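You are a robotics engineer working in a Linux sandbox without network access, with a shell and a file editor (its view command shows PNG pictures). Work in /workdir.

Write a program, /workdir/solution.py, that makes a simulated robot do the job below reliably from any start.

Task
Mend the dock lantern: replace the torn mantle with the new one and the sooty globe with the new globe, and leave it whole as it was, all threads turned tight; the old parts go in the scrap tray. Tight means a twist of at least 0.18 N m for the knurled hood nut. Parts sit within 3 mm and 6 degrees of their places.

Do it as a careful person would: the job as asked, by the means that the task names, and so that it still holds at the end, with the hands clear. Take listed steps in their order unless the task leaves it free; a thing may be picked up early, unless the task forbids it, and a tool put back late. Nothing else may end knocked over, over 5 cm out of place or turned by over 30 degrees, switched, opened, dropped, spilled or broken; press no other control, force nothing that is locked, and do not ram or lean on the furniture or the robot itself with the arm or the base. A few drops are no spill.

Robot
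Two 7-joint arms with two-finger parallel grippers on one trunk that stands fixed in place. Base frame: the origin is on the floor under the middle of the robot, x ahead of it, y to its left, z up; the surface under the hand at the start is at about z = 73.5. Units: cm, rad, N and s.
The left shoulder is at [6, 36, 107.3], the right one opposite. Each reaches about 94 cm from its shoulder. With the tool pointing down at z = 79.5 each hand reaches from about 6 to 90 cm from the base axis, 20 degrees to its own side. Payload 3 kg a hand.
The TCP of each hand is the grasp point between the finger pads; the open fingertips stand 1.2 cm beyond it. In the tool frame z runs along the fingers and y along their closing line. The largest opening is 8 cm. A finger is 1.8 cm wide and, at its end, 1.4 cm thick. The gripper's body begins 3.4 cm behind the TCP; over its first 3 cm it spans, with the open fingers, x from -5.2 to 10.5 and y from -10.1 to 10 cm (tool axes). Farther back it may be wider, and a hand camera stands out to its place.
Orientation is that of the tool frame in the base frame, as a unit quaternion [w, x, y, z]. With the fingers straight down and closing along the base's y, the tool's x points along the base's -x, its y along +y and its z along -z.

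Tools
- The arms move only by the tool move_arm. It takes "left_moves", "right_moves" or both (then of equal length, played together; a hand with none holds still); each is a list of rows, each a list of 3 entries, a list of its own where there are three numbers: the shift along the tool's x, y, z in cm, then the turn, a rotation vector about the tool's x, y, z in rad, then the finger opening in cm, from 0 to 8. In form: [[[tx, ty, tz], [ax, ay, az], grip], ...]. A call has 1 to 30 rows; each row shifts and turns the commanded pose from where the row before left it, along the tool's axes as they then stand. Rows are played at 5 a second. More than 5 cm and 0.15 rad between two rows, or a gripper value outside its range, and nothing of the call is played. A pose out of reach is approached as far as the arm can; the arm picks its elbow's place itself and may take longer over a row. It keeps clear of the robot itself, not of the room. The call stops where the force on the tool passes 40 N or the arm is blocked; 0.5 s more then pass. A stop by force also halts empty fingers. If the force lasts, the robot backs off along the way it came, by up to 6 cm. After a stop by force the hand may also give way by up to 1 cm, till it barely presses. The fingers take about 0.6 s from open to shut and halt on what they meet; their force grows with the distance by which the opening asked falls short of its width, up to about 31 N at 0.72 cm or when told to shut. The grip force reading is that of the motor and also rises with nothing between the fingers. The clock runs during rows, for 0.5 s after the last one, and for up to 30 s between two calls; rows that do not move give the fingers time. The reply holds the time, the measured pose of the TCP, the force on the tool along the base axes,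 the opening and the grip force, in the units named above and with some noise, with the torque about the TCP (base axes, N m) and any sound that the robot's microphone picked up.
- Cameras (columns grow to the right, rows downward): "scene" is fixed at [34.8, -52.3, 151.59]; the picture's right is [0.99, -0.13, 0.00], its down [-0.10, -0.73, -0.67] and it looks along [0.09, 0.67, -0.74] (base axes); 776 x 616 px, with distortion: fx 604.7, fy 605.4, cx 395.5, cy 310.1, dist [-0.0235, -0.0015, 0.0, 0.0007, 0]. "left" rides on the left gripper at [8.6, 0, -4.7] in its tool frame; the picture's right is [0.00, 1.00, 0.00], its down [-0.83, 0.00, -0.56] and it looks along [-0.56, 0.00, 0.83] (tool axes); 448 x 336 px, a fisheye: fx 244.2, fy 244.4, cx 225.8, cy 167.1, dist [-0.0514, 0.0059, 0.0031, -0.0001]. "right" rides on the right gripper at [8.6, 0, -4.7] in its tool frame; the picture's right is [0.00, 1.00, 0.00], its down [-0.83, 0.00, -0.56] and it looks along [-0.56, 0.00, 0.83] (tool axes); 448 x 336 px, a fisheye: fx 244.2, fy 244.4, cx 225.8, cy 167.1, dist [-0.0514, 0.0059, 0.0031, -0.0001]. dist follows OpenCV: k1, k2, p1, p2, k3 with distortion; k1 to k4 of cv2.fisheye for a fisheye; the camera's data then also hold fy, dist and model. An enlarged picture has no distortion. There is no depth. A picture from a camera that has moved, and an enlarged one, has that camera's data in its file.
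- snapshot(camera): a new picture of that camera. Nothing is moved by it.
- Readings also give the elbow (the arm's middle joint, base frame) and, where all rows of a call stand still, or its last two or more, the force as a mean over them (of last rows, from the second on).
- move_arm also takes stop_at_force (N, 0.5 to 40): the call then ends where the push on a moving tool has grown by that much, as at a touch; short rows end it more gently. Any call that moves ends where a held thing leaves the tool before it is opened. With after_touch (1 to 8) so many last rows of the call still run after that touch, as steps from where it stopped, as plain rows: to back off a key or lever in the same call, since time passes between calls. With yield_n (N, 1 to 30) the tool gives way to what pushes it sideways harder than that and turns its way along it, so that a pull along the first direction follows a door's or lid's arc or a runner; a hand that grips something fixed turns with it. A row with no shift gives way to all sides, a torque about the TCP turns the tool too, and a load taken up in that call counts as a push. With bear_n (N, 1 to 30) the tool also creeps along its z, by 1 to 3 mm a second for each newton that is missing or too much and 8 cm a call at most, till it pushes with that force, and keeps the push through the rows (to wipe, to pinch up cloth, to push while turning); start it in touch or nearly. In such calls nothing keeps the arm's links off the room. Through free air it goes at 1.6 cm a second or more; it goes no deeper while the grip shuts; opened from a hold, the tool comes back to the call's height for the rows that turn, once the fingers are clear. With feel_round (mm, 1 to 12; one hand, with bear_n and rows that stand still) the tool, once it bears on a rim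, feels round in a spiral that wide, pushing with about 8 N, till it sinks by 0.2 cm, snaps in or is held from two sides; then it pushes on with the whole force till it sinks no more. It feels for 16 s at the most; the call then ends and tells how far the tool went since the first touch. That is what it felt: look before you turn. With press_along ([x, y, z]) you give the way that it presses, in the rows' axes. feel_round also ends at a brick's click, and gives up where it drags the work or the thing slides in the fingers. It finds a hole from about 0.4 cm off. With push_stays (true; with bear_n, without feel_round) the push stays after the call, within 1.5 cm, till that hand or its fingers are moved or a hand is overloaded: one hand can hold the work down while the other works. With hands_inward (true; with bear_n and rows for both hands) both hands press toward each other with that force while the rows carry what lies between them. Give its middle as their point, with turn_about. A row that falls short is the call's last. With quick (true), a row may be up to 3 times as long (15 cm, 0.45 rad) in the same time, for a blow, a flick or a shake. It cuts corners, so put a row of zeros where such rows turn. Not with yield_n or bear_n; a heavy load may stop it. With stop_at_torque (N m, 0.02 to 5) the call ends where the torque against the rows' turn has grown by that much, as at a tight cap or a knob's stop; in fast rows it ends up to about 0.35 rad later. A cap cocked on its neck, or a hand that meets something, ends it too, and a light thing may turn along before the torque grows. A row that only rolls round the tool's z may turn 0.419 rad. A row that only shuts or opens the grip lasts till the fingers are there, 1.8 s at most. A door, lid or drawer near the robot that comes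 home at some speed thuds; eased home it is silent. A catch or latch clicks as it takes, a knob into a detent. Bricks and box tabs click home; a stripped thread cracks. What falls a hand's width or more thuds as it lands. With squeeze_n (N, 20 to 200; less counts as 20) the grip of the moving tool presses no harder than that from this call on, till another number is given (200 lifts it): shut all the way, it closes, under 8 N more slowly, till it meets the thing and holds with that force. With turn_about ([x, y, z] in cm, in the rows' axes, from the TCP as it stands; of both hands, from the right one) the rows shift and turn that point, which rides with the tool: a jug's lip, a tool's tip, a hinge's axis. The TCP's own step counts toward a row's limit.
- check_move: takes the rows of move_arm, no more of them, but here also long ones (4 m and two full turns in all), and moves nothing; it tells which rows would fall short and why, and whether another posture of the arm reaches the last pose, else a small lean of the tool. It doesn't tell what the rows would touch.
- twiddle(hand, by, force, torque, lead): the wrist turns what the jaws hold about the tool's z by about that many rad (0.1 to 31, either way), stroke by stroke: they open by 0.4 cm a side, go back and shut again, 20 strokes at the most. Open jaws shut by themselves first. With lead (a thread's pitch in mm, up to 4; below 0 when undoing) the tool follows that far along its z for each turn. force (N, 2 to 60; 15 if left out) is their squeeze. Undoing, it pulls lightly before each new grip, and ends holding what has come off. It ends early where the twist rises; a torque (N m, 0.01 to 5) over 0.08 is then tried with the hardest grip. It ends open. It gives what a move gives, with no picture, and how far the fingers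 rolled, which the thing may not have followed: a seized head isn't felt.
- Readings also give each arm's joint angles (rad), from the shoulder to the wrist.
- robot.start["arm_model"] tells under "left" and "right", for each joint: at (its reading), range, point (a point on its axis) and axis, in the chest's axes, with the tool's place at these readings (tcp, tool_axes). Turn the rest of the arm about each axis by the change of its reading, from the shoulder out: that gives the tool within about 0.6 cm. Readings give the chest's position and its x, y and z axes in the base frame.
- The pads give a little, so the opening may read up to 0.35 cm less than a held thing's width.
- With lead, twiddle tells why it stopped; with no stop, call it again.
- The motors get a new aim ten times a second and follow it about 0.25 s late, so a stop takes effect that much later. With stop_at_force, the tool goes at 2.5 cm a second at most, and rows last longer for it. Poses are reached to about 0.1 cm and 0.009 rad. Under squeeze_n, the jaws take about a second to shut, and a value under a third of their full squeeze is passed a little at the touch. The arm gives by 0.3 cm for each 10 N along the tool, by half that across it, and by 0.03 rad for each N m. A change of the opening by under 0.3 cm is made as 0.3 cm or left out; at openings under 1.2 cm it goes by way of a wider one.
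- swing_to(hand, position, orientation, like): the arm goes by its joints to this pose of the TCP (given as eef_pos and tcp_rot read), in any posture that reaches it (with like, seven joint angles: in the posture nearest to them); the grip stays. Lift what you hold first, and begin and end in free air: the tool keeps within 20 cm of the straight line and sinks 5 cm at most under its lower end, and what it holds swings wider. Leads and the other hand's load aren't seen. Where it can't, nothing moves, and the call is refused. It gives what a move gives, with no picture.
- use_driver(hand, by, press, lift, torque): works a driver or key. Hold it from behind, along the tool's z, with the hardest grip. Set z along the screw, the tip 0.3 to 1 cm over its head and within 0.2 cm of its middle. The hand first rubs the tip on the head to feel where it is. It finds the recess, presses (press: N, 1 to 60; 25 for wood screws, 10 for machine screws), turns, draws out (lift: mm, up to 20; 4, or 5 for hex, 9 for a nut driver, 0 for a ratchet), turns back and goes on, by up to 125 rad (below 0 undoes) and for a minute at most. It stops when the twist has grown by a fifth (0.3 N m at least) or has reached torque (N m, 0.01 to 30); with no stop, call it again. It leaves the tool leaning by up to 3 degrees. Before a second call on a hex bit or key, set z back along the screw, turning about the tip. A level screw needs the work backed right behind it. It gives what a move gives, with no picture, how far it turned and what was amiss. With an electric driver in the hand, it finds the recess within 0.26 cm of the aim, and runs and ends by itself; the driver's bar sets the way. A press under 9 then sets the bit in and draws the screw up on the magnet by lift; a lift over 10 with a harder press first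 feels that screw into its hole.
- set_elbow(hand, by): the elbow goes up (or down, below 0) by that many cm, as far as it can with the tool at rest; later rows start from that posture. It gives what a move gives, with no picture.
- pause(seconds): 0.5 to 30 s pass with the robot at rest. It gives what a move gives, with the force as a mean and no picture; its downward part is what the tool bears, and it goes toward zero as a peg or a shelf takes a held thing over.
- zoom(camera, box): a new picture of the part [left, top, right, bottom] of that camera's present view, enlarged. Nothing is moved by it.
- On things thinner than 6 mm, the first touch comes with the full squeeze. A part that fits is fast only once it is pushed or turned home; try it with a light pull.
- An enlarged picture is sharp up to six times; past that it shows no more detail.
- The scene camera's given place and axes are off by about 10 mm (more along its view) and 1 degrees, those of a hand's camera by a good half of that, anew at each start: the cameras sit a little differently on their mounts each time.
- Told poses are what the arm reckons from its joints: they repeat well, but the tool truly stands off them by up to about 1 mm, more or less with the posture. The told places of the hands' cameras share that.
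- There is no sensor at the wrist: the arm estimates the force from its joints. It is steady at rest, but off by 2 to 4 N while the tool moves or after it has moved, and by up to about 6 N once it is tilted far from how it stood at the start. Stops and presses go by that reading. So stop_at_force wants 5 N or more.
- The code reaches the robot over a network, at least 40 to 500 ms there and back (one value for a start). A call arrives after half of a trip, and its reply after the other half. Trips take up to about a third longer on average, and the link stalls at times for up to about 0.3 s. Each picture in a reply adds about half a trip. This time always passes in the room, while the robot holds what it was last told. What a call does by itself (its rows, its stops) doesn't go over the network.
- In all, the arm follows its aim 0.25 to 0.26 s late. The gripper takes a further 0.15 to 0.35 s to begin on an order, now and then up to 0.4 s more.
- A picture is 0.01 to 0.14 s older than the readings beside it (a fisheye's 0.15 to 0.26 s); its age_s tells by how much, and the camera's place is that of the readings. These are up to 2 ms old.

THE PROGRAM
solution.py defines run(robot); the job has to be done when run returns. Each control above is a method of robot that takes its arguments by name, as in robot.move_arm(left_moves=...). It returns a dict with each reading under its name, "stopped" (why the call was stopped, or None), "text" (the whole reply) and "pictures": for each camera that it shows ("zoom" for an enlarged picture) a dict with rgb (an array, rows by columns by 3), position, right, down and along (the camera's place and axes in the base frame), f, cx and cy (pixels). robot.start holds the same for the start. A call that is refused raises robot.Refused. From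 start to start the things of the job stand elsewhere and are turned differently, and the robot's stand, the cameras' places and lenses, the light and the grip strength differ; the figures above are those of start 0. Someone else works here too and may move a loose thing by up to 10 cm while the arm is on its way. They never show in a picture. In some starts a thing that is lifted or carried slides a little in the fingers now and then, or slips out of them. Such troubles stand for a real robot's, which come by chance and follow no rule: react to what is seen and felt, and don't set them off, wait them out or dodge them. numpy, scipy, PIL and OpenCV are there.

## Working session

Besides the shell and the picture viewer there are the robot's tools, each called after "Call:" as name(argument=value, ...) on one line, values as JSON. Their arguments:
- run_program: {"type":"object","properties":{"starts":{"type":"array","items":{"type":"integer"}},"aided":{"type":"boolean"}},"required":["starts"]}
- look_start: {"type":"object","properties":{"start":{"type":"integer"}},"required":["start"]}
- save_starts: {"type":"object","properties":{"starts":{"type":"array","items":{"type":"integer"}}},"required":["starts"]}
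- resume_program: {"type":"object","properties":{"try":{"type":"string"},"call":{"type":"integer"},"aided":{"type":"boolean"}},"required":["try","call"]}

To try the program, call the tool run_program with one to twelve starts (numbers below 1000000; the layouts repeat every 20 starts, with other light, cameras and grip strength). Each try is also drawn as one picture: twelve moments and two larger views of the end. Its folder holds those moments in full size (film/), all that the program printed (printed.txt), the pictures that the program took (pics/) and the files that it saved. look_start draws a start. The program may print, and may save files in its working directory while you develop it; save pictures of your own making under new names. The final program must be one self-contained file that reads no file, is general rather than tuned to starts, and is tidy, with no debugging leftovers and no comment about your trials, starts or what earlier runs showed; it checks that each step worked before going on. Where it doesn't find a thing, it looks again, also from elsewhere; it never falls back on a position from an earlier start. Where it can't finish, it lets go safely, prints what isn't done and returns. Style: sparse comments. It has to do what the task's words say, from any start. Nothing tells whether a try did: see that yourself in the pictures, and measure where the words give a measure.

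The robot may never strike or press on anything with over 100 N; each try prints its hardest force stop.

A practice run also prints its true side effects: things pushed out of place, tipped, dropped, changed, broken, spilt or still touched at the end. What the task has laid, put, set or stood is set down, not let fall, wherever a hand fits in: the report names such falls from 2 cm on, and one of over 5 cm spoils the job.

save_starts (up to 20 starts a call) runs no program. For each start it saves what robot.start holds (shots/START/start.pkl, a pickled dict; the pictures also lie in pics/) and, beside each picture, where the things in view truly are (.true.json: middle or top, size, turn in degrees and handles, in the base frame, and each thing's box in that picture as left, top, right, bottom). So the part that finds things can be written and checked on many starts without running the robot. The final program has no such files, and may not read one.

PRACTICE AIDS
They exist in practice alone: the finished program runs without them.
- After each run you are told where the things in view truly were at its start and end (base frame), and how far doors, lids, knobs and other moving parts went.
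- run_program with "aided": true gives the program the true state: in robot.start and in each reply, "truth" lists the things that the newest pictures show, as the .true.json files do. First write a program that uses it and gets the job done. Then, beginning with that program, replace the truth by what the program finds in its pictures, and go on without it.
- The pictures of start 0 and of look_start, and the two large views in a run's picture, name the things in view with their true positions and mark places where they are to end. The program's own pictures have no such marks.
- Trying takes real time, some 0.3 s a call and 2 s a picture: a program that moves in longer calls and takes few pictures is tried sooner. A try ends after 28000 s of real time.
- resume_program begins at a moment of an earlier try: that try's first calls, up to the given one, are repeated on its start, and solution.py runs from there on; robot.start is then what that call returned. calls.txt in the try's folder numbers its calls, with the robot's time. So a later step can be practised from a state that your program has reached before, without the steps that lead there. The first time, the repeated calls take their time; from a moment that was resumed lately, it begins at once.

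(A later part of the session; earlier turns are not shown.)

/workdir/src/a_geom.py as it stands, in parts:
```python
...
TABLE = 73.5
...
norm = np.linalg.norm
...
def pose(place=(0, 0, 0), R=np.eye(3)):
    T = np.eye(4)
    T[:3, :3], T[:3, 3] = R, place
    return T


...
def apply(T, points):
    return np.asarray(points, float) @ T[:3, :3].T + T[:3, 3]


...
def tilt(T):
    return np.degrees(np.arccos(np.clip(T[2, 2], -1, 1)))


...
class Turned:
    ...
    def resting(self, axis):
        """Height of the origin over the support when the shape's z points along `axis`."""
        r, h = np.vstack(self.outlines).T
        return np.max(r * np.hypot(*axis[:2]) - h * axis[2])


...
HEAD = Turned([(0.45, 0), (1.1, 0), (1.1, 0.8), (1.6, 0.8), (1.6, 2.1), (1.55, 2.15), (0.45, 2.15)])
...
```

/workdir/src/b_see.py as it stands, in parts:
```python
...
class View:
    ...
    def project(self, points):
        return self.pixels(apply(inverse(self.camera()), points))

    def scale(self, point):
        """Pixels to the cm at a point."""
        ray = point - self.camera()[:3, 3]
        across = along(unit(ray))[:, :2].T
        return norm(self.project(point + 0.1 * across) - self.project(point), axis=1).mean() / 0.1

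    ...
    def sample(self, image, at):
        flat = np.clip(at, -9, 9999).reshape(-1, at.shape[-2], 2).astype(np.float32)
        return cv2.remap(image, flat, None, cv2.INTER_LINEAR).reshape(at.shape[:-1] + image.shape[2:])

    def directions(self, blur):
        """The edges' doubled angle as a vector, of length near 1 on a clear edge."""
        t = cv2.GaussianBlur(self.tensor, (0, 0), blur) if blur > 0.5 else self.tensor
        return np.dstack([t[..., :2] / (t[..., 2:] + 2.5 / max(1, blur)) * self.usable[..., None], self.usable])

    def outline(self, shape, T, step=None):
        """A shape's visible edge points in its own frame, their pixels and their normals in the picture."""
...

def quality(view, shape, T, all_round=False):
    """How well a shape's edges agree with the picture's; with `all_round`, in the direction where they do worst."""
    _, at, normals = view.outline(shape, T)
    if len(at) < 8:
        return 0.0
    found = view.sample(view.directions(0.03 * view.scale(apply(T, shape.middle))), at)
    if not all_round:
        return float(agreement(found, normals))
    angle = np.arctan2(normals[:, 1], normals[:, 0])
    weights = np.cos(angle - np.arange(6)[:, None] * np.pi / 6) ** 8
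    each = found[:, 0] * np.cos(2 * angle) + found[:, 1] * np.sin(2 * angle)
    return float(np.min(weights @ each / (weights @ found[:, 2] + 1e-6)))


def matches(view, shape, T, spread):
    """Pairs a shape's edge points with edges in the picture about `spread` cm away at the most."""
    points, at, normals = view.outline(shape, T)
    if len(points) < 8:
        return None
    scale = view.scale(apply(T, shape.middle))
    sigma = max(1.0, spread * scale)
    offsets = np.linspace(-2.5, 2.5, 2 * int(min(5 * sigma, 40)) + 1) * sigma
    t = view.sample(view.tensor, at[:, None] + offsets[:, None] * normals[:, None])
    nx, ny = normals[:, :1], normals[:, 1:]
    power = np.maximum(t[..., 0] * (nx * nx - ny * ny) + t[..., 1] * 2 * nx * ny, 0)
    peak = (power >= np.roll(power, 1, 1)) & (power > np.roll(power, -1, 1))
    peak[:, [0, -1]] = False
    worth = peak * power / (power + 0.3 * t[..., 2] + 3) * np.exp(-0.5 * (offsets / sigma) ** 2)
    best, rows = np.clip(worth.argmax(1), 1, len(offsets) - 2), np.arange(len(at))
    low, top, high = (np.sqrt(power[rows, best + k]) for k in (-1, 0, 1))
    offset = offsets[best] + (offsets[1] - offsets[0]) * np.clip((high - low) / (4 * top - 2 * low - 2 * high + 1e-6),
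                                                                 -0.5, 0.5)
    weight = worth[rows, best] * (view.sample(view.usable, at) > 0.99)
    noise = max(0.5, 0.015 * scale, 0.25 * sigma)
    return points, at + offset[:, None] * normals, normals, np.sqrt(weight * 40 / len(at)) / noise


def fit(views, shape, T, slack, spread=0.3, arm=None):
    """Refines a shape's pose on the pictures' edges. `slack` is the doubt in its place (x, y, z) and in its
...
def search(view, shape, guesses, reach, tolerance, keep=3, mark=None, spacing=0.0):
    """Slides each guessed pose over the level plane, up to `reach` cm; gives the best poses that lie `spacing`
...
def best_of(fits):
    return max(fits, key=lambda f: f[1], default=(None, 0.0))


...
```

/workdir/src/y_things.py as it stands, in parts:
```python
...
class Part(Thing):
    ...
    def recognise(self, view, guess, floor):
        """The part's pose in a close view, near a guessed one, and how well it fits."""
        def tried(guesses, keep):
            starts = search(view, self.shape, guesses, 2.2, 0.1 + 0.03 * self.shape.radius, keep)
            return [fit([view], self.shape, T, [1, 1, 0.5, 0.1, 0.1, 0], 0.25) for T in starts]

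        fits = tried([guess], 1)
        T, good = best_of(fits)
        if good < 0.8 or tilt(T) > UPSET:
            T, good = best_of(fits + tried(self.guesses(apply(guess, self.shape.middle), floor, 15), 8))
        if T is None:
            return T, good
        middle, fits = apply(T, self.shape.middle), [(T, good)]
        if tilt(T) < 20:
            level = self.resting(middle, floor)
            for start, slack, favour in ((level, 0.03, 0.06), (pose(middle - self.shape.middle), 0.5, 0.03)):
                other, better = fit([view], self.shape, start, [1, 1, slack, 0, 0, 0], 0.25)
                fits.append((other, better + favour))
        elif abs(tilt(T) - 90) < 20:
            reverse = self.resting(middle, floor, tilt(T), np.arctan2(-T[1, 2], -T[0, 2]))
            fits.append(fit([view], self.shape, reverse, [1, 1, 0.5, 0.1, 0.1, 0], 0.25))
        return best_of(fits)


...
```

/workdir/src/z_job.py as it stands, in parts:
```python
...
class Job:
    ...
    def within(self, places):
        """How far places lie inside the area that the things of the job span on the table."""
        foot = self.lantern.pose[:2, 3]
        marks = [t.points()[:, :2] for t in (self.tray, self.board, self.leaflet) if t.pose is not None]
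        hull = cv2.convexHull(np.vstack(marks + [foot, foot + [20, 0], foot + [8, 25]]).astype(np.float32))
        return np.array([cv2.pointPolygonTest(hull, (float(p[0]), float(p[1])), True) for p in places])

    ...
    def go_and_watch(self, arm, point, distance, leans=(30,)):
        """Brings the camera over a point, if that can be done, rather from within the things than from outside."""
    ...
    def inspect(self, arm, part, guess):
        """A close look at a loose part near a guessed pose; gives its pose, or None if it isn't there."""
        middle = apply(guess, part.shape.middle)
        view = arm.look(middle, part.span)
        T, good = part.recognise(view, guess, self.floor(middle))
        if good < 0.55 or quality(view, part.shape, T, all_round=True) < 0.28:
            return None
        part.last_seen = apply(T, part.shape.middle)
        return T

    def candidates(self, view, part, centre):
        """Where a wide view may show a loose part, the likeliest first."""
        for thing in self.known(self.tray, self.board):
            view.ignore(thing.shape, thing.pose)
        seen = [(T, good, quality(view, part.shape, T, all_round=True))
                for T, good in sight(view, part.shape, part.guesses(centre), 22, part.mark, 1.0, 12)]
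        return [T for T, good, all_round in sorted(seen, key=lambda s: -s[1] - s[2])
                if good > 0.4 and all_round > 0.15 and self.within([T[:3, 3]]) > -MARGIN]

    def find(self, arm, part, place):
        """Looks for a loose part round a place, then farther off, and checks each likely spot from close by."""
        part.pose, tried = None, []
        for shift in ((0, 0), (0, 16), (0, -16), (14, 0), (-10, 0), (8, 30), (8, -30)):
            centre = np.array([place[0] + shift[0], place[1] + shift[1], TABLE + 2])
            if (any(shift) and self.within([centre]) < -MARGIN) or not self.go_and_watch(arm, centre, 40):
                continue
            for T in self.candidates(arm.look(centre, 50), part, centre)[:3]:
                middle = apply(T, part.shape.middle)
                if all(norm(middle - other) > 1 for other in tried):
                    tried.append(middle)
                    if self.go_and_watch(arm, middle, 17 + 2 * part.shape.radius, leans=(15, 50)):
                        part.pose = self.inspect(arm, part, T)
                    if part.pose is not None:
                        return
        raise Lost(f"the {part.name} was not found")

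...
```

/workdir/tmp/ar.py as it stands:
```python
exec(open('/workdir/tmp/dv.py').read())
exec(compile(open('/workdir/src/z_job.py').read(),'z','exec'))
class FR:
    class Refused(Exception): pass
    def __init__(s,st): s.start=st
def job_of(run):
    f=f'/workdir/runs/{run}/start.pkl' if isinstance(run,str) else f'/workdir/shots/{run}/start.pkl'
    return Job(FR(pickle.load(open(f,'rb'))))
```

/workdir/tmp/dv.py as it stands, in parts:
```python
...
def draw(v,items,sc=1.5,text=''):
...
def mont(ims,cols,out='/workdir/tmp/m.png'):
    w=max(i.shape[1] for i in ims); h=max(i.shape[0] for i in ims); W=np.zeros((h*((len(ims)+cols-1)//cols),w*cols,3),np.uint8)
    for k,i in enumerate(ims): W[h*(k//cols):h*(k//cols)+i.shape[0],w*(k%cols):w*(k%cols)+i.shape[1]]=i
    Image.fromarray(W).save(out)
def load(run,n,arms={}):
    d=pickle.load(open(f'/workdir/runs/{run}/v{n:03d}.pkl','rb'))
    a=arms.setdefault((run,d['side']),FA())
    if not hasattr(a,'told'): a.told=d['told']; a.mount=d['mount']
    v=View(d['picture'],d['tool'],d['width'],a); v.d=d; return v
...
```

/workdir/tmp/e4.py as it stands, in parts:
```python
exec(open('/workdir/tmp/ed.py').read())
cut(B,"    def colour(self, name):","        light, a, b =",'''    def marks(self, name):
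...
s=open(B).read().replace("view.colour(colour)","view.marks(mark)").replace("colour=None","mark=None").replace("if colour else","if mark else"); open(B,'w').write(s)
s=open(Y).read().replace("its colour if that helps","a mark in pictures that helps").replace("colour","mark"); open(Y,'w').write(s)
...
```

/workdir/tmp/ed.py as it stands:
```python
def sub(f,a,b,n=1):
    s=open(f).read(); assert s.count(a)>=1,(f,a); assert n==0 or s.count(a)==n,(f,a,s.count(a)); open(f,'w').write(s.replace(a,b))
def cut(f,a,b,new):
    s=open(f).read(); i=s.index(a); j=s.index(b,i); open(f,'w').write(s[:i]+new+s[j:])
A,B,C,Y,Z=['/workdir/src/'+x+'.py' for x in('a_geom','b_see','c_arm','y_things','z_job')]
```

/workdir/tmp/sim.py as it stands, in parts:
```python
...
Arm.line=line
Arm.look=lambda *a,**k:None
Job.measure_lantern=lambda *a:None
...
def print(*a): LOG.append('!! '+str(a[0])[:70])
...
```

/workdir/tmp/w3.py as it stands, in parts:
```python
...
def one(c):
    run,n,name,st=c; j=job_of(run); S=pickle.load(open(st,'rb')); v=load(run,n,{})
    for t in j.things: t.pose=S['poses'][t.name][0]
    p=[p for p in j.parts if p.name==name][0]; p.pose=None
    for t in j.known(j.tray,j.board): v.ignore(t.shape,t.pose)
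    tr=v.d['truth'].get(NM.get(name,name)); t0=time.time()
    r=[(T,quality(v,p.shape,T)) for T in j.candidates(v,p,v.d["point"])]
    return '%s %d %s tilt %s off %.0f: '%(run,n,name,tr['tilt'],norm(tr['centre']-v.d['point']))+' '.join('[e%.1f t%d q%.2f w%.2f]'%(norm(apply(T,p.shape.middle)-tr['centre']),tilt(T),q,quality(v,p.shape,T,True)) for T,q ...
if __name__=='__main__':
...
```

```bash
cd /workdir && cat > tmp/e1.py <<'EOF'
exec(open('tmp/ed.py').read())
sub(Z,'''                if all(norm(middle - other) > 1 for other in tried):
                    tried.append(middle)
                    if self.go_and_watch(arm, middle, 17 + 2 * part.shape.radius, leans=(15, 50)):
                        part.pose = self.inspect(arm, part, T)
                    if part.pose is not None:
                        return
''','''                if sum(norm(middle - other) < 2 for other in tried) < 2:
                    tried.append(middle)
                    if self.go_and_watch(arm, middle, 17 + 2 * part.shape.radius, leans=(15, 50)):
                        part.pose = self.inspect(arm, part, T)
                        if part.pose is not None:
                            return
                        arm.missed.append(arm.tool)
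''')
EOF
python tmp/e1.py; grep -n "v\(69\|7[0-9]\|8[0-9]\|9[0-9]\) " runs/026_start8/log.txt | cut -c1-190; grep -n "v1[12][0-9] " runs/026_start8/log.txt | grep -v twist | cut -c1-190
```

```text
114: 796.7 #376 v70   inspect burner head [65.47  9.16 74.05] tilt 0.0 ERR [  0.27   7.56 -11.15] (true tilt 67) q0.82
115: 807.5 #379 v71   inspect burner head [65.36  9.18 74.03] tilt 0.0 ERR [  0.16   7.58 -11.17] (true tilt 67) q0.91
116: 812.4 #382 v72   inspect burner head [65.35  9.2  73.96] tilt 0.0 ERR [  0.15   7.6  -11.24] (true tilt 67) q0.86
117: 821.8 #388 v72  closed burner head 3.1 43.2 hd -130 lean 46 [ 0.28  1.02 -0.05  1.37  0.79  1.29  0.68]
118: 825.1 #390 v73   hold burner head w 3.1 d [ 0.04  0.01 -0.04] [ 0.03 -1.22  0.  ] q0.77  1.2 ERR [ 0.01 -0.02 -0.68] (true tilt 180)
119: 831.5 #394 v74   hold burner head w 3.1 d [ 0.07  0.   -0.09] [ 0.05 -3.59  0.  ] q0.78  3.8 ERR [ 0.02  0.03 -0.7 ] (true tilt 179)
120: 837.3 #396 v74     touch [68.35  4.7  75.19] [2.2, -0.8, 0.8] ): the force on the tool changed by as muc
121: 839.2 #397 v74  let go burner head [68.33  4.69 73.93] tilt 0.2 ERR [ 0.03 -0.01 -0.67] (true tilt 180) hd -120 lean 50 [0.26 1.11 0.01 1.23 0.89 1.25 0.82]
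122: 842.8 #400 v75   inspect burner head [68.3   4.65 74.41] tilt 0.0 ERR [ 0.   -0.05 -0.19] (true tilt 180) q0.93
123: 855.4 #404 v76   inspect burner head [68.4   4.74 74.01] tilt 0.0 ERR [ 0.1   0.04 -0.59] (true tilt 180) q0.85
124: 860.5 #407 v77   inspect burner head [68.43  4.68 74.59] tilt 178.2 ERR [ 0.13 -0.02 -0.01] (true tilt 180) q0.74
125: 860.5 #407 v77 !! Trying again, as the burner head is not where it was.
126: 880.7 #412 v78   inspect burner head [68.42  4.75 74.43] tilt 0.0 ERR [ 0.12  0.05 -0.17] (true tilt 180) q0.89
127: 880.7 #412 v78 !! Trying again, as the burner head is not where it was.
128: 898.5 #416 v79   inspect burner head [68.39  4.69 74.6 ] tilt 178.1 ERR [ 0.09 -0.01 -0.  ] (true tilt 180) q0.79
129: 898.5 #416 v79 !! Trying again, as the burner head is not where it was.
130: 916.4 #420 v80   inspect burner head [68.4   4.67 74.66] tilt 179.8 ERR [ 0.1  -0.03  0.06] (true tilt 180) q0.85
131: 923.4 #423 v81   inspect burner head [68.37  4.72 74.36] tilt 0.0 ERR [ 0.07  0.02 -0.24] (true tilt 180) q0.92
132: 923.4 #423 v81 !! Trying again, as the burner head is not where it was.
133: 943.3 #428 v82   inspect burner head [68.39  4.74 74.08] tilt 0.0 ERR [ 0.09  0.04 -0.52] (true tilt 180) q0.82
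134: 948.3 #431 v83   inspect burner head [68.42  4.71 74.6 ] tilt 178.2 ERR [ 0.12  0.01 -0.  ] (true tilt 180) q0.75
135: 948.3 #431 v83 !! Trying again, as the burner head is not where it was.
136: 968.9 #436 v84   inspect burner head [68.33  4.75 74.42] tilt 0.0 ERR [ 0.03  0.05 -0.18] (true tilt 180) q0.91
137: 968.9 #436 v84 !! Trying again, as the burner head is not where it was.
138: 986.8 #440 v85   inspect burner head [68.41  4.74 74.04] tilt 0.0 ERR [ 0.11  0.04 -0.56] (true tilt 180) q0.83
139: 992.1 #443 v86   inspect burner head [68.38  4.73 74.57] tilt 178.2 ERR [ 0.08  0.03 -0.03] (true tilt 180) q0.75
140: 992.1 #443 v86 !! Trying again, as the burner head is not where it was.
141:1012.7 #448 v87   inspect burner head [68.44  4.7  74.53] tilt 177.6 ERR [ 0.14 -0.   -0.07] (true tilt 180) q0.77
142:1020.0 #451 v88   inspect burner head [68.42  4.71 74.63] tilt 179.3 ERR [0.12 0.01 0.03] (true tilt 180) q0.67
143:1036.9 #461 v88  closed burner head 2.92 43.2 hd 126 lean 36 [0.26 1.22 0.33 1.05 0.35 1.07 1.15]
144:1040.2 #463 v89   hold burner head w 2.92 d [0.01 0.02 0.02] [ 0.02  0.49 -0.  ] q0.77  179.7 ERR [0.03 0.04 0.01] (true tilt 180)
145:1051.2 #467 v90   hold burner head w 2.92 d [-0.  0. -0.] [ 0.04  0.25 -0.  ] q0.73  112.8 ERR [ 0.02 -0.    0.1 ] (true tilt 113)
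146:1056.5 #469 v90     touch [ 79.49 -23.5   75.62] [-0.2, 0.7, 1.2] d): the force on the tool changed by as mu
147:1058.0 #470 v90  let go burner head [ 79.59 -24.02  75.34] tilt 112.6 ERR [ 0.09 -0.52  0.34] (true tilt 90) hd 100 lean 31 [ 0.49  1.16 -0.34  1.15 -0.28  0.97  1.91]
148:1061.6 #473 v91   inspect burner head [ 79.56 -23.47  75.04] tilt 90.3 ERR [0.06 0.03 0.04] (true tilt 90) q0.78
149:1072.3 #476 v92   inspect burner head [ 79.55 -23.48  75.07] tilt 90.1 ERR [0.05 0.02 0.07] (true tilt 90) q0.81
150:1079.0 #479 v93   inspect burner head [ 79.48 -23.43  75.05] tilt 89.8 ERR [-0.02  0.07  0.05] (true tilt 90) q0.83
151:1095.4 #489 v93  closed burner head 2.97 42.8 hd -80 lean 26 [-0.36  1.27  0.69  1.16 -0.26  0.95 -1.66]
152:1098.8 #491 v94   hold burner head w 2.97 d [0.01 0.01 0.06] [ 0.15  0.39 -0.  ] q0.78  89.4 ERR [ 0.09 -0.04  0.09] (true tilt 90)
153:1110.2 #495 v95   hold burner head w 2.97 d [-0.    0.02 -0.09] [ 0.06 -0.01  0.  ] q0.91  9.4 ERR [ 0.09 -0.02  0.01] (true tilt 10)
154:1115.4 #497 v95     touch [ 84.56 -22.19  75.32] [-2.1, -0.9, 0.6] d): the force on the tool changed by as mu
155:1116.9 #498 v95  let go burner head [ 84.57 -22.23  74.74] tilt 9.3 ERR [0.07 0.27 0.14] (true tilt 0) hd 80 lean 54 [-0.19  1.35  0.41  0.93  0.68  0.93  1.2 ]
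156:1121.0 #501 v96   inspect burner head [ 84.53 -22.46  74.54] tilt 0.0 ERR [ 0.03  0.04 -0.06] (true tilt 0) q0.97
157:1123.8 #503 v97   inspect burner head [ 84.51 -22.47  74.58] tilt 0.0 ERR [ 0.01  0.03 -0.02] (true tilt 0) q0.92
158:1128.8 #506 v98   inspect burner head [ 84.55 -22.51  74.58] tilt 0.0 ERR [ 0.05 -0.01 -0.02] (true tilt 0) q0.92
159:1142.6 #515 v98  closed burner head 2.92 42.6 hd 80 lean 40 [-0.1   1.26  0.28  0.99  0.57  0.87  1.36]
160:1146.0 #517 v99   hold burner head w 2.92 d [-0.04  0.02 -0.  ] [ 0.05  0.3  -0.  ] q0.91  0.3 ERR [ 0.02 -0.06  0.03] (true tilt 0)
180:1260.5 #574 v110   hold hood w 4.78 d [-0.01  0.    0.01] [ 0.04 -0.1   0.  ] q0.82  0.2 ERR [-0.04  0.03  0.03] (true tilt 0)
181:1260.5 #575 v111   lantern moved [ 0.   -0.03 -0.  ] [0.81 0.81 0.69] q0.81
182:1276.5 #583 v111     touch [56.91  5.04 94.03] [-0.5, -0.6, 2.0] ): the force on the tool changed by as muc
183:1278.0 #584 v111  let go hood [56.89  5.06 92.59] tilt 0.2 ERR [-0.01  0.06  0.09] (true tilt 0) hd -20 lean 0 [ 0.37  0.48  0.34  1.78 -0.19  0.92 -2.  ]
184:1281.7 #587 v112  on rod hood True [56.9   5.07 92.55] tilt 0.0 ERR [-0.    0.07  0.05] (true tilt 0) [0.78 0.78 0.15] q0.78
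185:1281.7 #587 v112 MOVE hood nut screw_on
186:1287.7 #590 v113   inspect hood nut [54.47 -9.22 74.61] tilt 0.0 ERR [ 0.07 -0.02  0.01] (true tilt 0) q0.72
187:1294.1 #593 v114   inspect hood nut [54.47 -9.17 74.62] tilt 0.0 ERR [0.07 0.03 0.02] (true tilt 0) q0.74
188:1307.5 #601 v114  closed hood nut 2.65 43.0 hd -70 lean 0 [ 0.33  0.62  0.15  2.15 -0.23  0.39 -1.26]
189:1310.8 #602 v114 STAGED DROP hood nut tumble
190:1317.7 #606 v114    SOUND heard: thud
191:1321.9 #609 v114 !! Trying again, as the hood nut slipped out.
192:1323.5 #610 v114  let go hood nut [65.72 -2.95 86.74] tilt 29.9 ERR [-1.28 -4.75 12.14] (true tilt 180) hd -60 lean 30 [ 0.03  0.75  0.45  1.61  0.28  0.93 -1.9 ]
193:1333.3 #612 v114  find hood nut [65.72 -2.95 86.74]
194:1349.3 #617 v116   inspect hood nut [67.06  1.83 74.79] tilt 179.6 ERR [0.06 0.03 0.19] (true tilt 180) q0.72
195:1353.6 #619 v117   inspect hood nut [67.08  1.87 74.75] tilt 179.3 ERR [0.08 0.07 0.15] (true tilt 180) q0.73
196:1359.5 #622 v118   inspect hood nut [67.06  1.84 74.77] tilt 179.4 ERR [0.06 0.04 0.17] (true tilt 180) q0.78
197:1372.0 #629 v118  closed hood nut 2.65 43.0 hd 127 lean 46 [0.26 1.2  0.2  1.08 0.62 1.23 0.95]
198:1375.2 #631 v119   hold hood nut w 2.65 d [-0.03  0.    0.04] [-0.07 -0.14 -0.  ] q0.77  179.3 ERR [0.09 0.04 0.14] (true tilt 180)
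199:1388.4 #635 v120   hold hood nut w 2.65 d [ 0.01 -0.02 -0.03] [-0.12 -0.03 -0.  ] q0.61  103.8 ERR [ 0.02 -0.08  0.07] (true tilt 104)
200:1393.6 #637 v120     touch [ 79.69 -10.05  75.09] [-0.9, -1.0, 1.3] d): the force on the tool changed by as mu
201:1395.3 #638 v120  let go hood nut [79.65 -9.69 75.02] tilt 103.6 ERR [0.95 0.41 0.12] (true tilt 90) hd -80 lean 30 [-0.02  1.29  0.47  0.97  0.08  0.93 -1.66]
202:1399.1 #641 v121   inspect hood nut [ 78.96 -10.09  74.99] tilt 91.1 ERR [0.06 0.01 0.09] (true tilt 90) q0.66
203:1405.2 #643 v122   inspect hood nut [ 78.98 -10.    74.97] tilt 88.0 ERR [0.08 0.1  0.07] (true tilt 90) q0.70
204:1411.5 #646 v123   inspect hood nut [ 79.01 -10.06  74.91] tilt 89.6 ERR [0.11 0.04 0.01] (true tilt 90) q0.70
205:1422.6 #652 v123  closed hood nut 2.14 43.1 hd -168 lean 1 [ 0.35  1.2  -0.03  0.98  0.07  0.96  0.1 ]
206:1425.9 #654 v124   hold hood nut w 2.14 d [-0.07  0.08  0.03] [-0.03 -0.82 -0.  ] q0.73  88.7 ERR [0.02 0.03 0.18] (true tilt 89)
207:1437.0 #658 v125   hold hood nut w 2.14 d [ 0.03 -0.05  0.01] [ 0.09  0.18 -0.  ] q0.79  90.5 ERR [0.1  0.02 0.07] (true tilt 91)
208:1442.0 #660 v125     touch [54.5  -9.71 74.87] [0.1, -1.2, 2.0] ): the force on the tool changed by as muc
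209:1443.7 #661 v125  let go hood nut [54.49 -9.74 74.91] tilt 89.7 ERR [0.09 0.06 0.01] (true tilt 90) hd -70 lean 0 [ 0.27  0.62  0.19  2.15 -0.29  0.39 -1.22]
210:1447.2 #664 v126   inspect hood nut [54.44 -9.68 74.83] tilt 89.0 ERR [ 0.04  0.12 -0.07] (true tilt 90) q0.76
211:1453.2 #666 v127   inspect hood nut [54.49 -9.7  74.96] tilt 91.4 ERR [0.09 0.1  0.06] (true tilt 90) q0.71
212:1459.3 #669 v128   inspect hood nut [54.52 -9.71 74.91] tilt 90.4 ERR [0.12 0.09 0.01] (true tilt 90) q0.66
213:1467.8 #673 v128  closed hood nut 2.65 42.9 hd -162 lean 21 [ 0.67  0.64 -0.13  2.37  0.12 -0.22  0.15]
214:1471.1 #675 v129   hold hood nut w 2.65 d [ 0.01 -0.    0.03] [ 0.01 -0.13  0.  ] q0.71  90.5 ERR [0.07 0.02 0.04] (true tilt 90)
```

```bash
cd /workdir && cat > tmp/w4.py <<'EOF'
exec(open('/workdir/tmp/ar.py').read())
run='026_start8'; j=job_of(run); p=j.head; ims=[]
def support(view,shape,T,base=0.35):
    _,at,n=view.outline(shape,T); f=view.sample(view.directions(0.03*view.scale(apply(T,shape.middle))),at)
    nx,ny=n.T; each=f[:,0]*(nx*nx-ny*ny)+f[:,1]*2*nx*ny
    return len(at),(each-base*f[:,2]).sum()
for n in (71,75,76,78,81,82,97,98):
    v=load(run,n,{}); c=np.array([68.4,4.7,74.6]) if 74<n<90 else v.d['point']
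    out=[]
    for sl in (0,180):
        T,q=best_of(fit([v],HEAD,s,[1,1,.3,.03,.03,0],.25) for s in search(v,HEAD,[p.resting(c,TABLE,sl)],1.5,.15,3))
        out.append((T,q)); print(n,sl,'q%.2f'%q,apply(T,HEAD.middle),support(v,HEAD,T))
    if n in(75,78,82,97):
        u=v.project(c).astype(int); 
        for it in ([],[(HEAD,out[0][0])],[(HEAD,out[1][0])]):
            ims.append(draw(v,it,380/v.lab.shape[1],str(n)))
mont(ims,3)
EOF
python tmp/w4.py
```

```text
71 0 q0.90 [65.39  9.2  74.06] (181, np.float64(100.28387487421213))
71 180 q0.81 [65.37  9.2  74.6 ] (201, np.float64(93.2418424832936))
75 0 q0.92 [68.33  4.71 74.1 ] (182, np.float64(104.50490761095017))
75 180 q0.80 [68.33  4.69 74.66] (188, np.float64(84.93366842877933))
76 0 q0.86 [68.43  4.7  74.  ] (193, np.float64(98.38885029209585))
76 180 q0.82 [68.43  4.71 74.52] (207, np.float64(97.79096413458701))
78 0 q0.89 [68.46  4.71 74.13] (183, np.float64(98.51145765468462))
78 180 q0.86 [68.45  4.72 74.67] (189, np.float64(96.0259310361973))
81 0 q0.92 [68.43  4.68 74.09] (184, np.float64(104.43739407224102))
81 180 q0.87 [68.41  4.69 74.67] (174, np.float64(89.87745060960779))
82 0 q0.83 [68.43  4.7  74.07] (192, np.float64(92.42231008771357))
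82 180 q0.80 [68.42  4.7  74.59] (207, np.float64(92.77108751933285))
97 0 q0.91 [ 84.5  -22.55  74.43] (198, np.float64(111.76019581350701))
97 180 q0.67 [ 84.51 -22.57  74.94] (168, np.float64(53.87164009632737))
98 0 q0.91 [ 84.55 -22.61  74.45] (199, np.float64(111.85668121945085))
98 180 q0.65 [ 84.55 -22.61  75.01] (161, np.float64(47.49815029755689))
```

View /workdir/tmp/m.png

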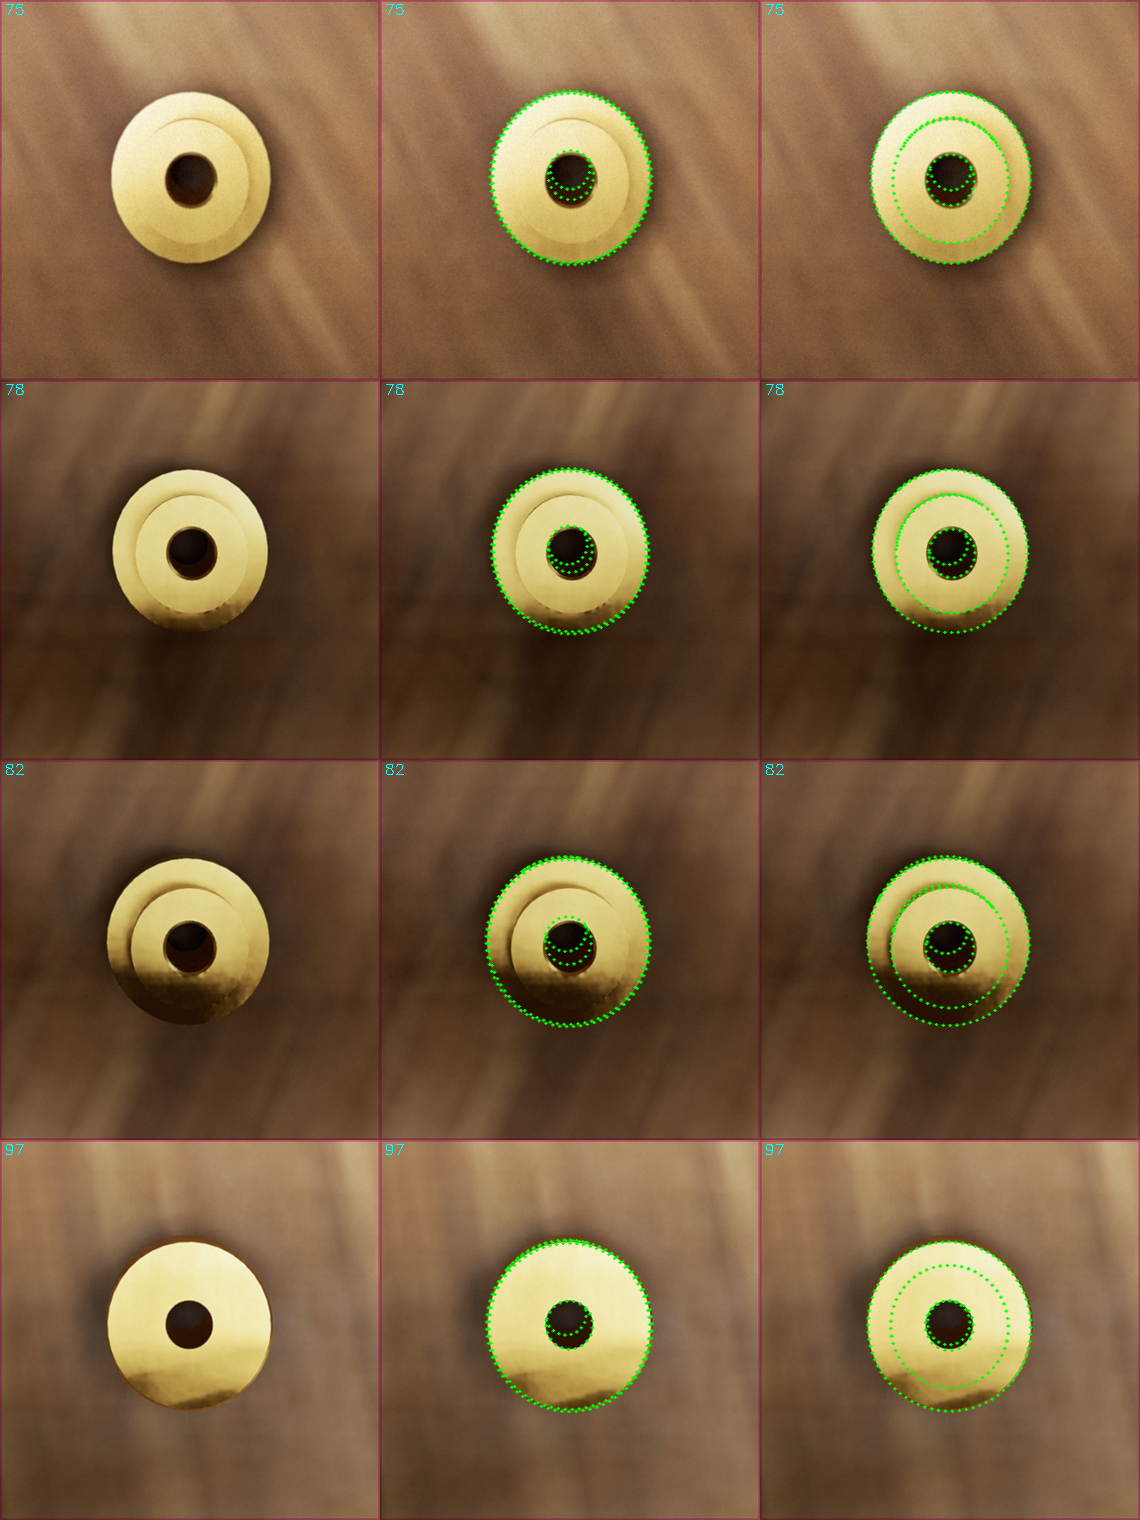

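```bash
cd /workdir && cat > tmp/w5.py <<'EOF'
exec(open('/workdir/tmp/ar.py').read())
import re
def evidence(view,shape,T,base=0.35,cell=0.2):
    scale=view.scale(apply(T,shape.middle))
    _,at,n=view.outline(shape,T,0.05); 
    f=view.sample(view.directions(0.03*scale),at)
    nx,ny=n.T; each=f[:,0]*(nx*nx-ny*ny)+f[:,1]*2*nx*ny-base*f[:,2]
    crowd=cKDTree(at).query_ball_point(at,cell*scale,return_length=True)
    return (each/crowd).sum()
def one(run):
    j=job_of(run); out=[]
    for l in open(f'/workdir/runs/{run}/log.txt'):
        m=re.match(r' *[\d.]+ #\d+ v(\d+) +inspect (hood nut|burner head|hood) \[([-\d. ]+)\].*true tilt (\d+)',l)
        if not m: continue
        tt=int(m[4]); 
        if run=='026_start8' and 70<=int(m[1])<=72: tt=180
        if 10<tt<170: continue
        v=load(run,int(m[1]),{}); p=[p for p in j.parts if p.name==m[2]][0]; c=np.array(m[3].split(),float)
        R=[]
        for sl in (0,180):
            T,q=best_of(fit([v],p.shape,s,[1,1,.1,.03,.03,0],.25) for s in search(v,p.shape,[p.resting(c,TABLE,sl)],1.0,.15,2))
            R.append((q,evidence(v,p.shape,T)))
        k=int(tt>90); out.append((R[k][1]-R[1-k][1],R[k][0]-R[1-k][0],R[k][1],tt,p.name,run,m[1]))
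    return out
if __name__=='__main__':
    from multiprocessing import Pool
    runs=[r.split('/')[-1] for r in sorted(glob.glob('/workdir/runs/01[78]_*')+glob.glob('/workdir/runs/026_*'))]
    with Pool(2) as P: R=sum(P.map(one,runs),[])
    R.sort(); print(len(R))
    for nm in('burner head','hood nut','hood'):
      for up in (0,1):
        for r in [r for r in R if r[4]==nm and (r[3]>90)==up][:5]: print('dE %.1f dq %.2f E %.1f tilt %d %s %s %s'%r)
EOF
export OMP_NUM_THREADS=1 OPENBLAS_NUM_THREADS=1; timeout 570 python tmp/w5.py
```

```text
181
dE 3.1 dq 0.04 E -4.1 tilt 0 burner head 018_start9 55
dE 5.3 dq 0.27 E 20.1 tilt 0 burner head 026_start8 68
dE 5.4 dq 0.29 E 20.4 tilt 0 burner head 026_start8 98
dE 6.1 dq 0.24 E 20.2 tilt 0 burner head 026_start8 31
dE 6.3 dq 0.25 E 20.3 tilt 0 burner head 026_start8 97
dE 4.7 dq -0.12 E 24.9 tilt 180 burner head 026_start8 75
dE 5.5 dq -0.09 E 24.8 tilt 180 burner head 026_start8 71
dE 6.0 dq -0.03 E 22.6 tilt 180 burner head 026_start8 85
dE 6.7 dq -0.03 E 22.9 tilt 180 burner head 026_start8 82
dE 6.9 dq -0.01 E 21.9 tilt 180 burner head 026_start8 79
dE 4.3 dq 0.22 E 12.2 tilt 0 hood nut 018_start1 23
dE 4.4 dq 0.26 E 16.5 tilt 0 hood nut 026_start10 81
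dE 4.8 dq 0.28 E 16.3 tilt 0 hood nut 017_start3 75
dE 4.8 dq 0.29 E 16.9 tilt 0 hood nut 026_start8 133
dE 4.9 dq 0.22 E 12.0 tilt 0 hood nut 017_start0 69
dE 12.3 dq 0.20 E 17.8 tilt 180 hood nut 026_start8 116
dE 13.2 dq 0.26 E 16.6 tilt 180 hood nut 026_start8 117
dE 13.2 dq 0.21 E 18.8 tilt 180 hood nut 017_start0 73
dE 16.5 dq 0.30 E 19.5 tilt 180 hood nut 026_start8 118
dE -18.4 dq -0.10 E -33.3 tilt 3 hood 017_start5 72
dE -17.5 dq -0.07 E -47.1 tilt 3 hood 017_start5 66
dE -10.2 dq -0.02 E -48.1 tilt 3 hood 017_start5 67
dE -6.7 dq -0.05 E -29.0 tilt 3 hood 017_start5 73
dE 86.0 dq 0.50 E 65.7 tilt 0 hood 017_start5 25
```

```bash
cd /workdir && cat > tmp/e1.py <<'EOF'
exec(open('tmp/ed.py').read())
cut(B,'''def quality(view''','''def matches(''','''def along_edges(view, shape, T, step=None):
    """For each of a shape's edge points: its pixel, its angle, how well the picture agrees, whether it is seen."""
    _, at, normals = view.outline(shape, T, step)
    if len(at) < 8:
        return np.zeros((1, 2)), *np.zeros((3, 1))
    found = view.sample(view.directions(0.03 * view.scale(apply(T, shape.middle))), at)
    angle = np.arctan2(normals[:, 1], normals[:, 0])
    return at, angle, found[:, 0] * np.cos(2 * angle) + found[:, 1] * np.sin(2 * angle), found[:, 2]


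def quality(view, shape, T):
    """How well a shape's edges agree with the picture's."""
    _, _, each, seen = along_edges(view, shape, T)
    return each.sum() / max(seen.sum(), 0.6 * len(seen))


def weakest(view, shape, T):
    """The quality in the direction where it is worst; low for a match on a straight seam."""
    _, angle, each, seen = along_edges(view, shape, T)
    weights = np.cos(angle - np.arange(6)[:, None] * np.pi / 6) ** 8
    return np.min(weights @ each / (weights @ seen + 1e-6))


def evidence(view, shape, T):
    """The length of edge that a shape explains in the picture, less that which it should show and doesn't."""
    at, _, each, seen = along_edges(view, shape, T, 0.05)
    crowd = cKDTree(at).query_ball_point(at, 0.2 * view.scale(apply(T, shape.middle)), return_length=True)
    return np.sum((each - 0.35 * seen) / crowd)


''')
sub(Z,'quality(view, part.shape, T, all_round=True)','weakest(view, part.shape, T)',2)
sub(Z,'''        return [T for T, good, all_round in sorted(seen, key=lambda s: -s[1] - s[2])
                if good > 0.4 and all_round > 0.15 and''','''        return [T for T, good, worst in sorted(seen, key=lambda s: -s[1] - s[2])
                if good > 0.4 and worst > 0.15 and''')
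sub(Y,'''            return T, good
        middle, fits''','''            return T, good
        if 180 in self.slants and abs(tilt(T) - 90) > 70:
            flipped = tried([self.resting(apply(T, self.shape.middle), floor, 180 * (tilt(T) < 90))], 2)
            T, good = max([(T, good), *flipped], key=lambda f: evidence(view, self.shape, f[0]))
        middle, fits''')
EOF
python tmp/e1.py; sed -i 's/quality(v,p.shape,T,True)/weakest(v,p.shape,T)/' tmp/w3.py
cat > tmp/w1.py <<'EOF'
exec(open('/workdir/tmp/ar.py').read())
import re
def one(run):
    j=job_of(run); out=[]
    for l in open(f'/workdir/runs/{run}/log.txt'):
        m=re.match(r' *[\d.]+ #\d+ v(\d+) +inspect ([a-z ]+) (\[|None)',l)
        if not m: continue
        v=load(run,int(m[1]),{}); p=[p for p in j.parts if p.name==m[2]][0]; pt=v.d['point']
        fl=TABLE+(0.9 if 'new' in p.name else 0.4 if p.name[:4] in('torn','soot') else 0)
        g=pose(pt-p.shape.middle)
        T,q=p.recognise(v,g,fl)
        if T is None: continue
        tr=v.d['truth'].get({'hood nut':'knurled hood nut','hood':'lantern hood'}.get(p.name,p.name))
        e=norm(apply(T,p.shape.middle)-tr['centre']) if tr else -1
        out.append((weakest(v,p.shape,T),q,e,tilt(T),tr['tilt'] if tr else -1,p.name,run,m[1]))
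    return out
if __name__=='__main__':
    from multiprocessing import Pool
    runs=[r.split('/')[-1] for a in sys.argv[1:] for r in sorted(glob.glob('/workdir/runs/'+a+'*'))]
    with Pool(2) as P: R=sum(P.map(one,runs),[])
    print(len(R))
    for r in R:
        ok=r[0]>=.28 and r[1]>=.55; dt=abs(r[3]-r[4])
        if r[5].endswith('globe'): dt=min(dt,abs(180-r[3]-r[4]))
        if ok and (r[2]>.4 or dt>8) or not ok and r[2]<1: print('w %.2f q %.2f err %.1f tilt %.0f/%.0f %s %s %s'%r)
EOF
export OMP_NUM_THREADS=1 OPENBLAS_NUM_THREADS=1; time timeout 570 python tmp/w1.py 026_start8 026_start10 018_start9 018_start1
```

```text
189
w 0.76 q 0.80 err 13.0 tilt 180/67 burner head 026_start8 70
w 0.76 q 0.81 err 13.0 tilt 179/67 burner head 026_start8 71
w 0.83 q 0.85 err 13.1 tilt 179/67 burner head 026_start8 72
w 0.72 q 0.80 err 5.6 tilt 0/0 hood nut 026_start10 78
w 0.80 q 0.84 err 0.3 tilt 90/99 new mantle 018_start1 13
w 0.50 q 0.60 err 0.1 tilt 81/99 new mantle 018_start15 42
real	1m4.205s
user	1m58.195s
sys	0m0.265s
```

```bash
cd /workdir && cat > tmp/e1.py <<'EOF'
exec(open('tmp/ed.py').read())
sub(Y,'''            reverse = self.resting(middle, floor, tilt(T), np.arctan2(-T[1, 2], -T[0, 2]))
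            fits.append(fit([view], self.shape, reverse, [1, 1, 0.5, 0.1, 0.1, 0], 0.25))
''','''            lying = min(self.slants, key=lambda slant: abs(slant - 90))
            fits += tried([self.resting(middle, floor, lying, np.arctan2(-T[1, 2], -T[0, 2]))], 1)
''')
EOF
python tmp/e1.py; export OMP_NUM_THREADS=1 OPENBLAS_NUM_THREADS=1; time timeout 570 python tmp/w1.py 018_start1 026_start4 018_start0 018_start6; sed -i 's/^Arm.look=lambda/Arm.raise_elbow=lambda s:None\nArm.look=lambda/' tmp/sim.py; timeout 450 python tmp/sim.py 0 | cut -c1-260
```

```text
366
w 0.80 q 0.84 err 0.3 tilt 90/99 new mantle 018_start1 13
w 0.42 q 0.48 err 0.5 tilt 107/99 new mantle 026_start4 51
w 0.37 q 0.59 err 23.5 tilt 90/90 burner head 026_start4 90
w 0.32 q 0.56 err 24.2 tilt 65/90 burner head 026_start4 133
w 0.45 q 0.60 err 42.4 tilt 90/90 burner head 026_start4 149
w 0.51 q 0.59 err 28.7 tilt 25/90 burner head 026_start4 173
w 0.48 q 0.56 err 28.8 tilt 20/90 burner head 026_start4 204
w 0.51 q 0.79 err 74.8 tilt 86/90 burner head 026_start4 214
w 0.37 q 0.64 err 71.0 tilt 101/90 burner head 026_start4 227
w 0.32 q 0.61 err 105.3 tilt 98/90 burner head 026_start4 262
w 0.35 q 0.56 err 86.5 tilt 75/90 burner head 026_start4 264
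w 0.29 q 0.63 err 67.6 tilt 104/90 burner head 026_start4 380
w 0.84 q 0.92 err 0.5 tilt 0/0 hood 018_start6 60
0/0 9s: OK
1/0 10s: swing hood | OK
2/0 9s: OK
3/0 9s: OK
4/0 10s: OK
5/0 9s: OK
6/0 9s: OK
7/0 9s: OK
8/0 12s: swing hood | SHORT 1.5 hood q [ 0.43  0.96  0.09  0.7  -0.07  1.48 -1.78] | OK
9/0 9s: OK
10/0 10s: OK
11/0 8s: OK
12/0 11s: OK
13/0 8s: OK
14/0 20s: set hood at 14 | !! Stopped, as the hood could not be moved. Not done: putting the hood ba
15/0 10s: set new mantle at 4 | OK
16/0 7s: OK
17/0 9s: OK
18/0 10s: OK
19/0 8s: OK
real	4m13.192s
user	4m52.021s
sys	0m1.798s
```

```bash
cd /workdir && export OMP_NUM_THREADS=1 OPENBLAS_NUM_THREADS=1; cat > tmp/s2.py <<'EOF'
src=open('/workdir/tmp/sim.py').read().split("if __name__")[0]
exec(src)
import builtins
_lw=Job.lower
def lw(s,arm,part,goal):
    builtins.print('  lower',part.name,goal[:3,3],'tilt %.0f'%tilt(goal),'lantern',s.lantern.pose[:2,3],'tray',s.tray.pose[:2,3],'within',s.within([goal[:3,3]])); return _lw(s,arm,part,goal)
Job.lower=lw
for x in sys.argv[1:]:
    builtins.print(one(tuple(map(int,x.split('/'))))[:700])
EOF
timeout 500 python tmp/s2.py 14/0 8/0 1/0 | cut -c1-220 | head -70
```

```text
  lower hood nut [ 61.8 -29.1  73.5] tilt 0 lantern [37.  -5.7] tray [ 44.1 -31.5] within [3.42]
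  lower hood [51.74 -8.85 75.  ] tilt 14 lantern [37.  -5.7] tray [ 44.1 -31.5] within [16.1]
  lower burner head [47.8  5.1 73.5] tilt 0 lantern [37.  -5.7] tray [ 44.1 -31.5] within [11.52]
  lower sooty globe [ 43.35 -27.27  73.9 ] tilt 0 lantern [37.  -5.7] tray [ 44.1 -31.5] within [7.5]
  lower torn mantle [ 44.85 -35.73  73.9 ] tilt 0 lantern [37.  -5.7] tray [ 44.1 -31.5] within [5.7]
  lower hood [52.  -9.3 73.5] tilt 0 lantern [37.  -5.7] tray [ 44.1 -31.5] within [16.38]
  lower hood [52.  -9.3 73.5] tilt 0 lantern [37.  -5.7] tray [ 44.1 -31.5] within [16.38]
  lower hood [52.  -9.3 73.5] tilt 0 lantern [37.  -5.7] tray [ 44.1 -31.5] within [16.38]
  lower hood [52.  -9.3 73.5] tilt 0 lantern [37.  -5.7] tray [ 44.1 -31.5] within [16.38]
  lower hood [52.  -9.3 73.5] tilt 0 lantern [37.  -5.7] tray [ 44.1 -31.5] within [16.38]
  lower hood [52.  -9.3 73.5] tilt 0 lantern [37.  -5.7] tray [ 44.1 -31.5] within [16.38]
  lower hood [52.  -9.3 73.5] tilt 0 lantern [37.  -5.7] tray [ 44.1 -31.5] within [16.38]
  lower hood [52.  -9.3 73.5] tilt 0 lantern [37.  -5.7] tray [ 44.1 -31.5] within [16.38]
  lower hood [52.  -9.3 73.5] tilt 0 lantern [37.  -5.7] tray [ 44.1 -31.5] within [16.38]
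  lower hood [52.  -9.3 73.5] tilt 0 lantern [37.  -5.7] tray [ 44.1 -31.5] within [16.38]
  lower hood [52.  -9.3 73.5] tilt 0 lantern [37.  -5.7] tray [ 44.1 -31.5] within [16.38]
  lower hood [52.  -9.3 73.5] tilt 0 lantern [37.  -5.7] tray [ 44.1 -31.5] within [16.38]
  lower hood [52.  -9.3 73.5] tilt 0 lantern [37.  -5.7] tray [ 44.1 -31.5] within [16.38]
  lower hood [52.  -9.3 73.5] tilt 0 lantern [37.  -5.7] tray [ 44.1 -31.5] within [16.38]
14/0 21s: set hood at 14 | !! Stopped, as the hood could not be moved. Not done: putting the hood ba
  lower hood nut [78.8 -9.3 73.5] tilt 0 lantern [56.8  5.1] tray [ 64.9 -22.1] within [14.53]
  lower hood [77.4 -0.3 73.5] tilt 0 lantern [56.8  5.1] tray [ 64.9 -22.1] within [22.87]
  lower burner head [ 55.  -14.7  73.5] tilt 0 lantern [56.8  5.1] tray [ 64.9 -22.1] within [1.15]
  lower sooty globe [ 67.05 -18.38  73.9 ] tilt 0 lantern [56.8  5.1] tray [ 64.9 -22.1] within [13.23]
  lower torn mantle [ 62.75 -25.82  73.9 ] tilt 0 lantern [56.8  5.1] tray [ 64.9 -22.1] within [5.7]
8/0 13s: swing hood | SHORT 1.5 hood q [ 0.43  0.96  0.09  0.7  -0.07  1.48 -1.78] | OK
  lower hood nut [77.3 -9.  73.5] tilt 0 lantern [49.7  0. ] tray [ 64.4 -26.8] within [17.48]
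  lower hood [ 84.3 -21.6  73.5] tilt 0 lantern [49.7  0. ] tray [ 64.4 -26.8] within [3.33]
  lower burner head [64.7 -3.6 73.5] tilt 0 lantern [49.7  0. ] tray [ 64.4 -26.8] within [14.26]
  lower sooty globe [ 65.15 -22.57  73.9 ] tilt 0 lantern [49.7  0. ] tray [ 64.4 -26.8] within [11.74]
  lower torn mantle [ 63.65 -31.03  73.9 ] tilt 0 lantern [49.7  0. ] tray [ 64.4 -26.8] within [5.7]
  lower new mantle [54.9 10.8 73.5] tilt 0 lantern [49.7  0. ] tray [ 64.4 -26.8] within [3.19]
1/0 11s: swing hood | OK
```

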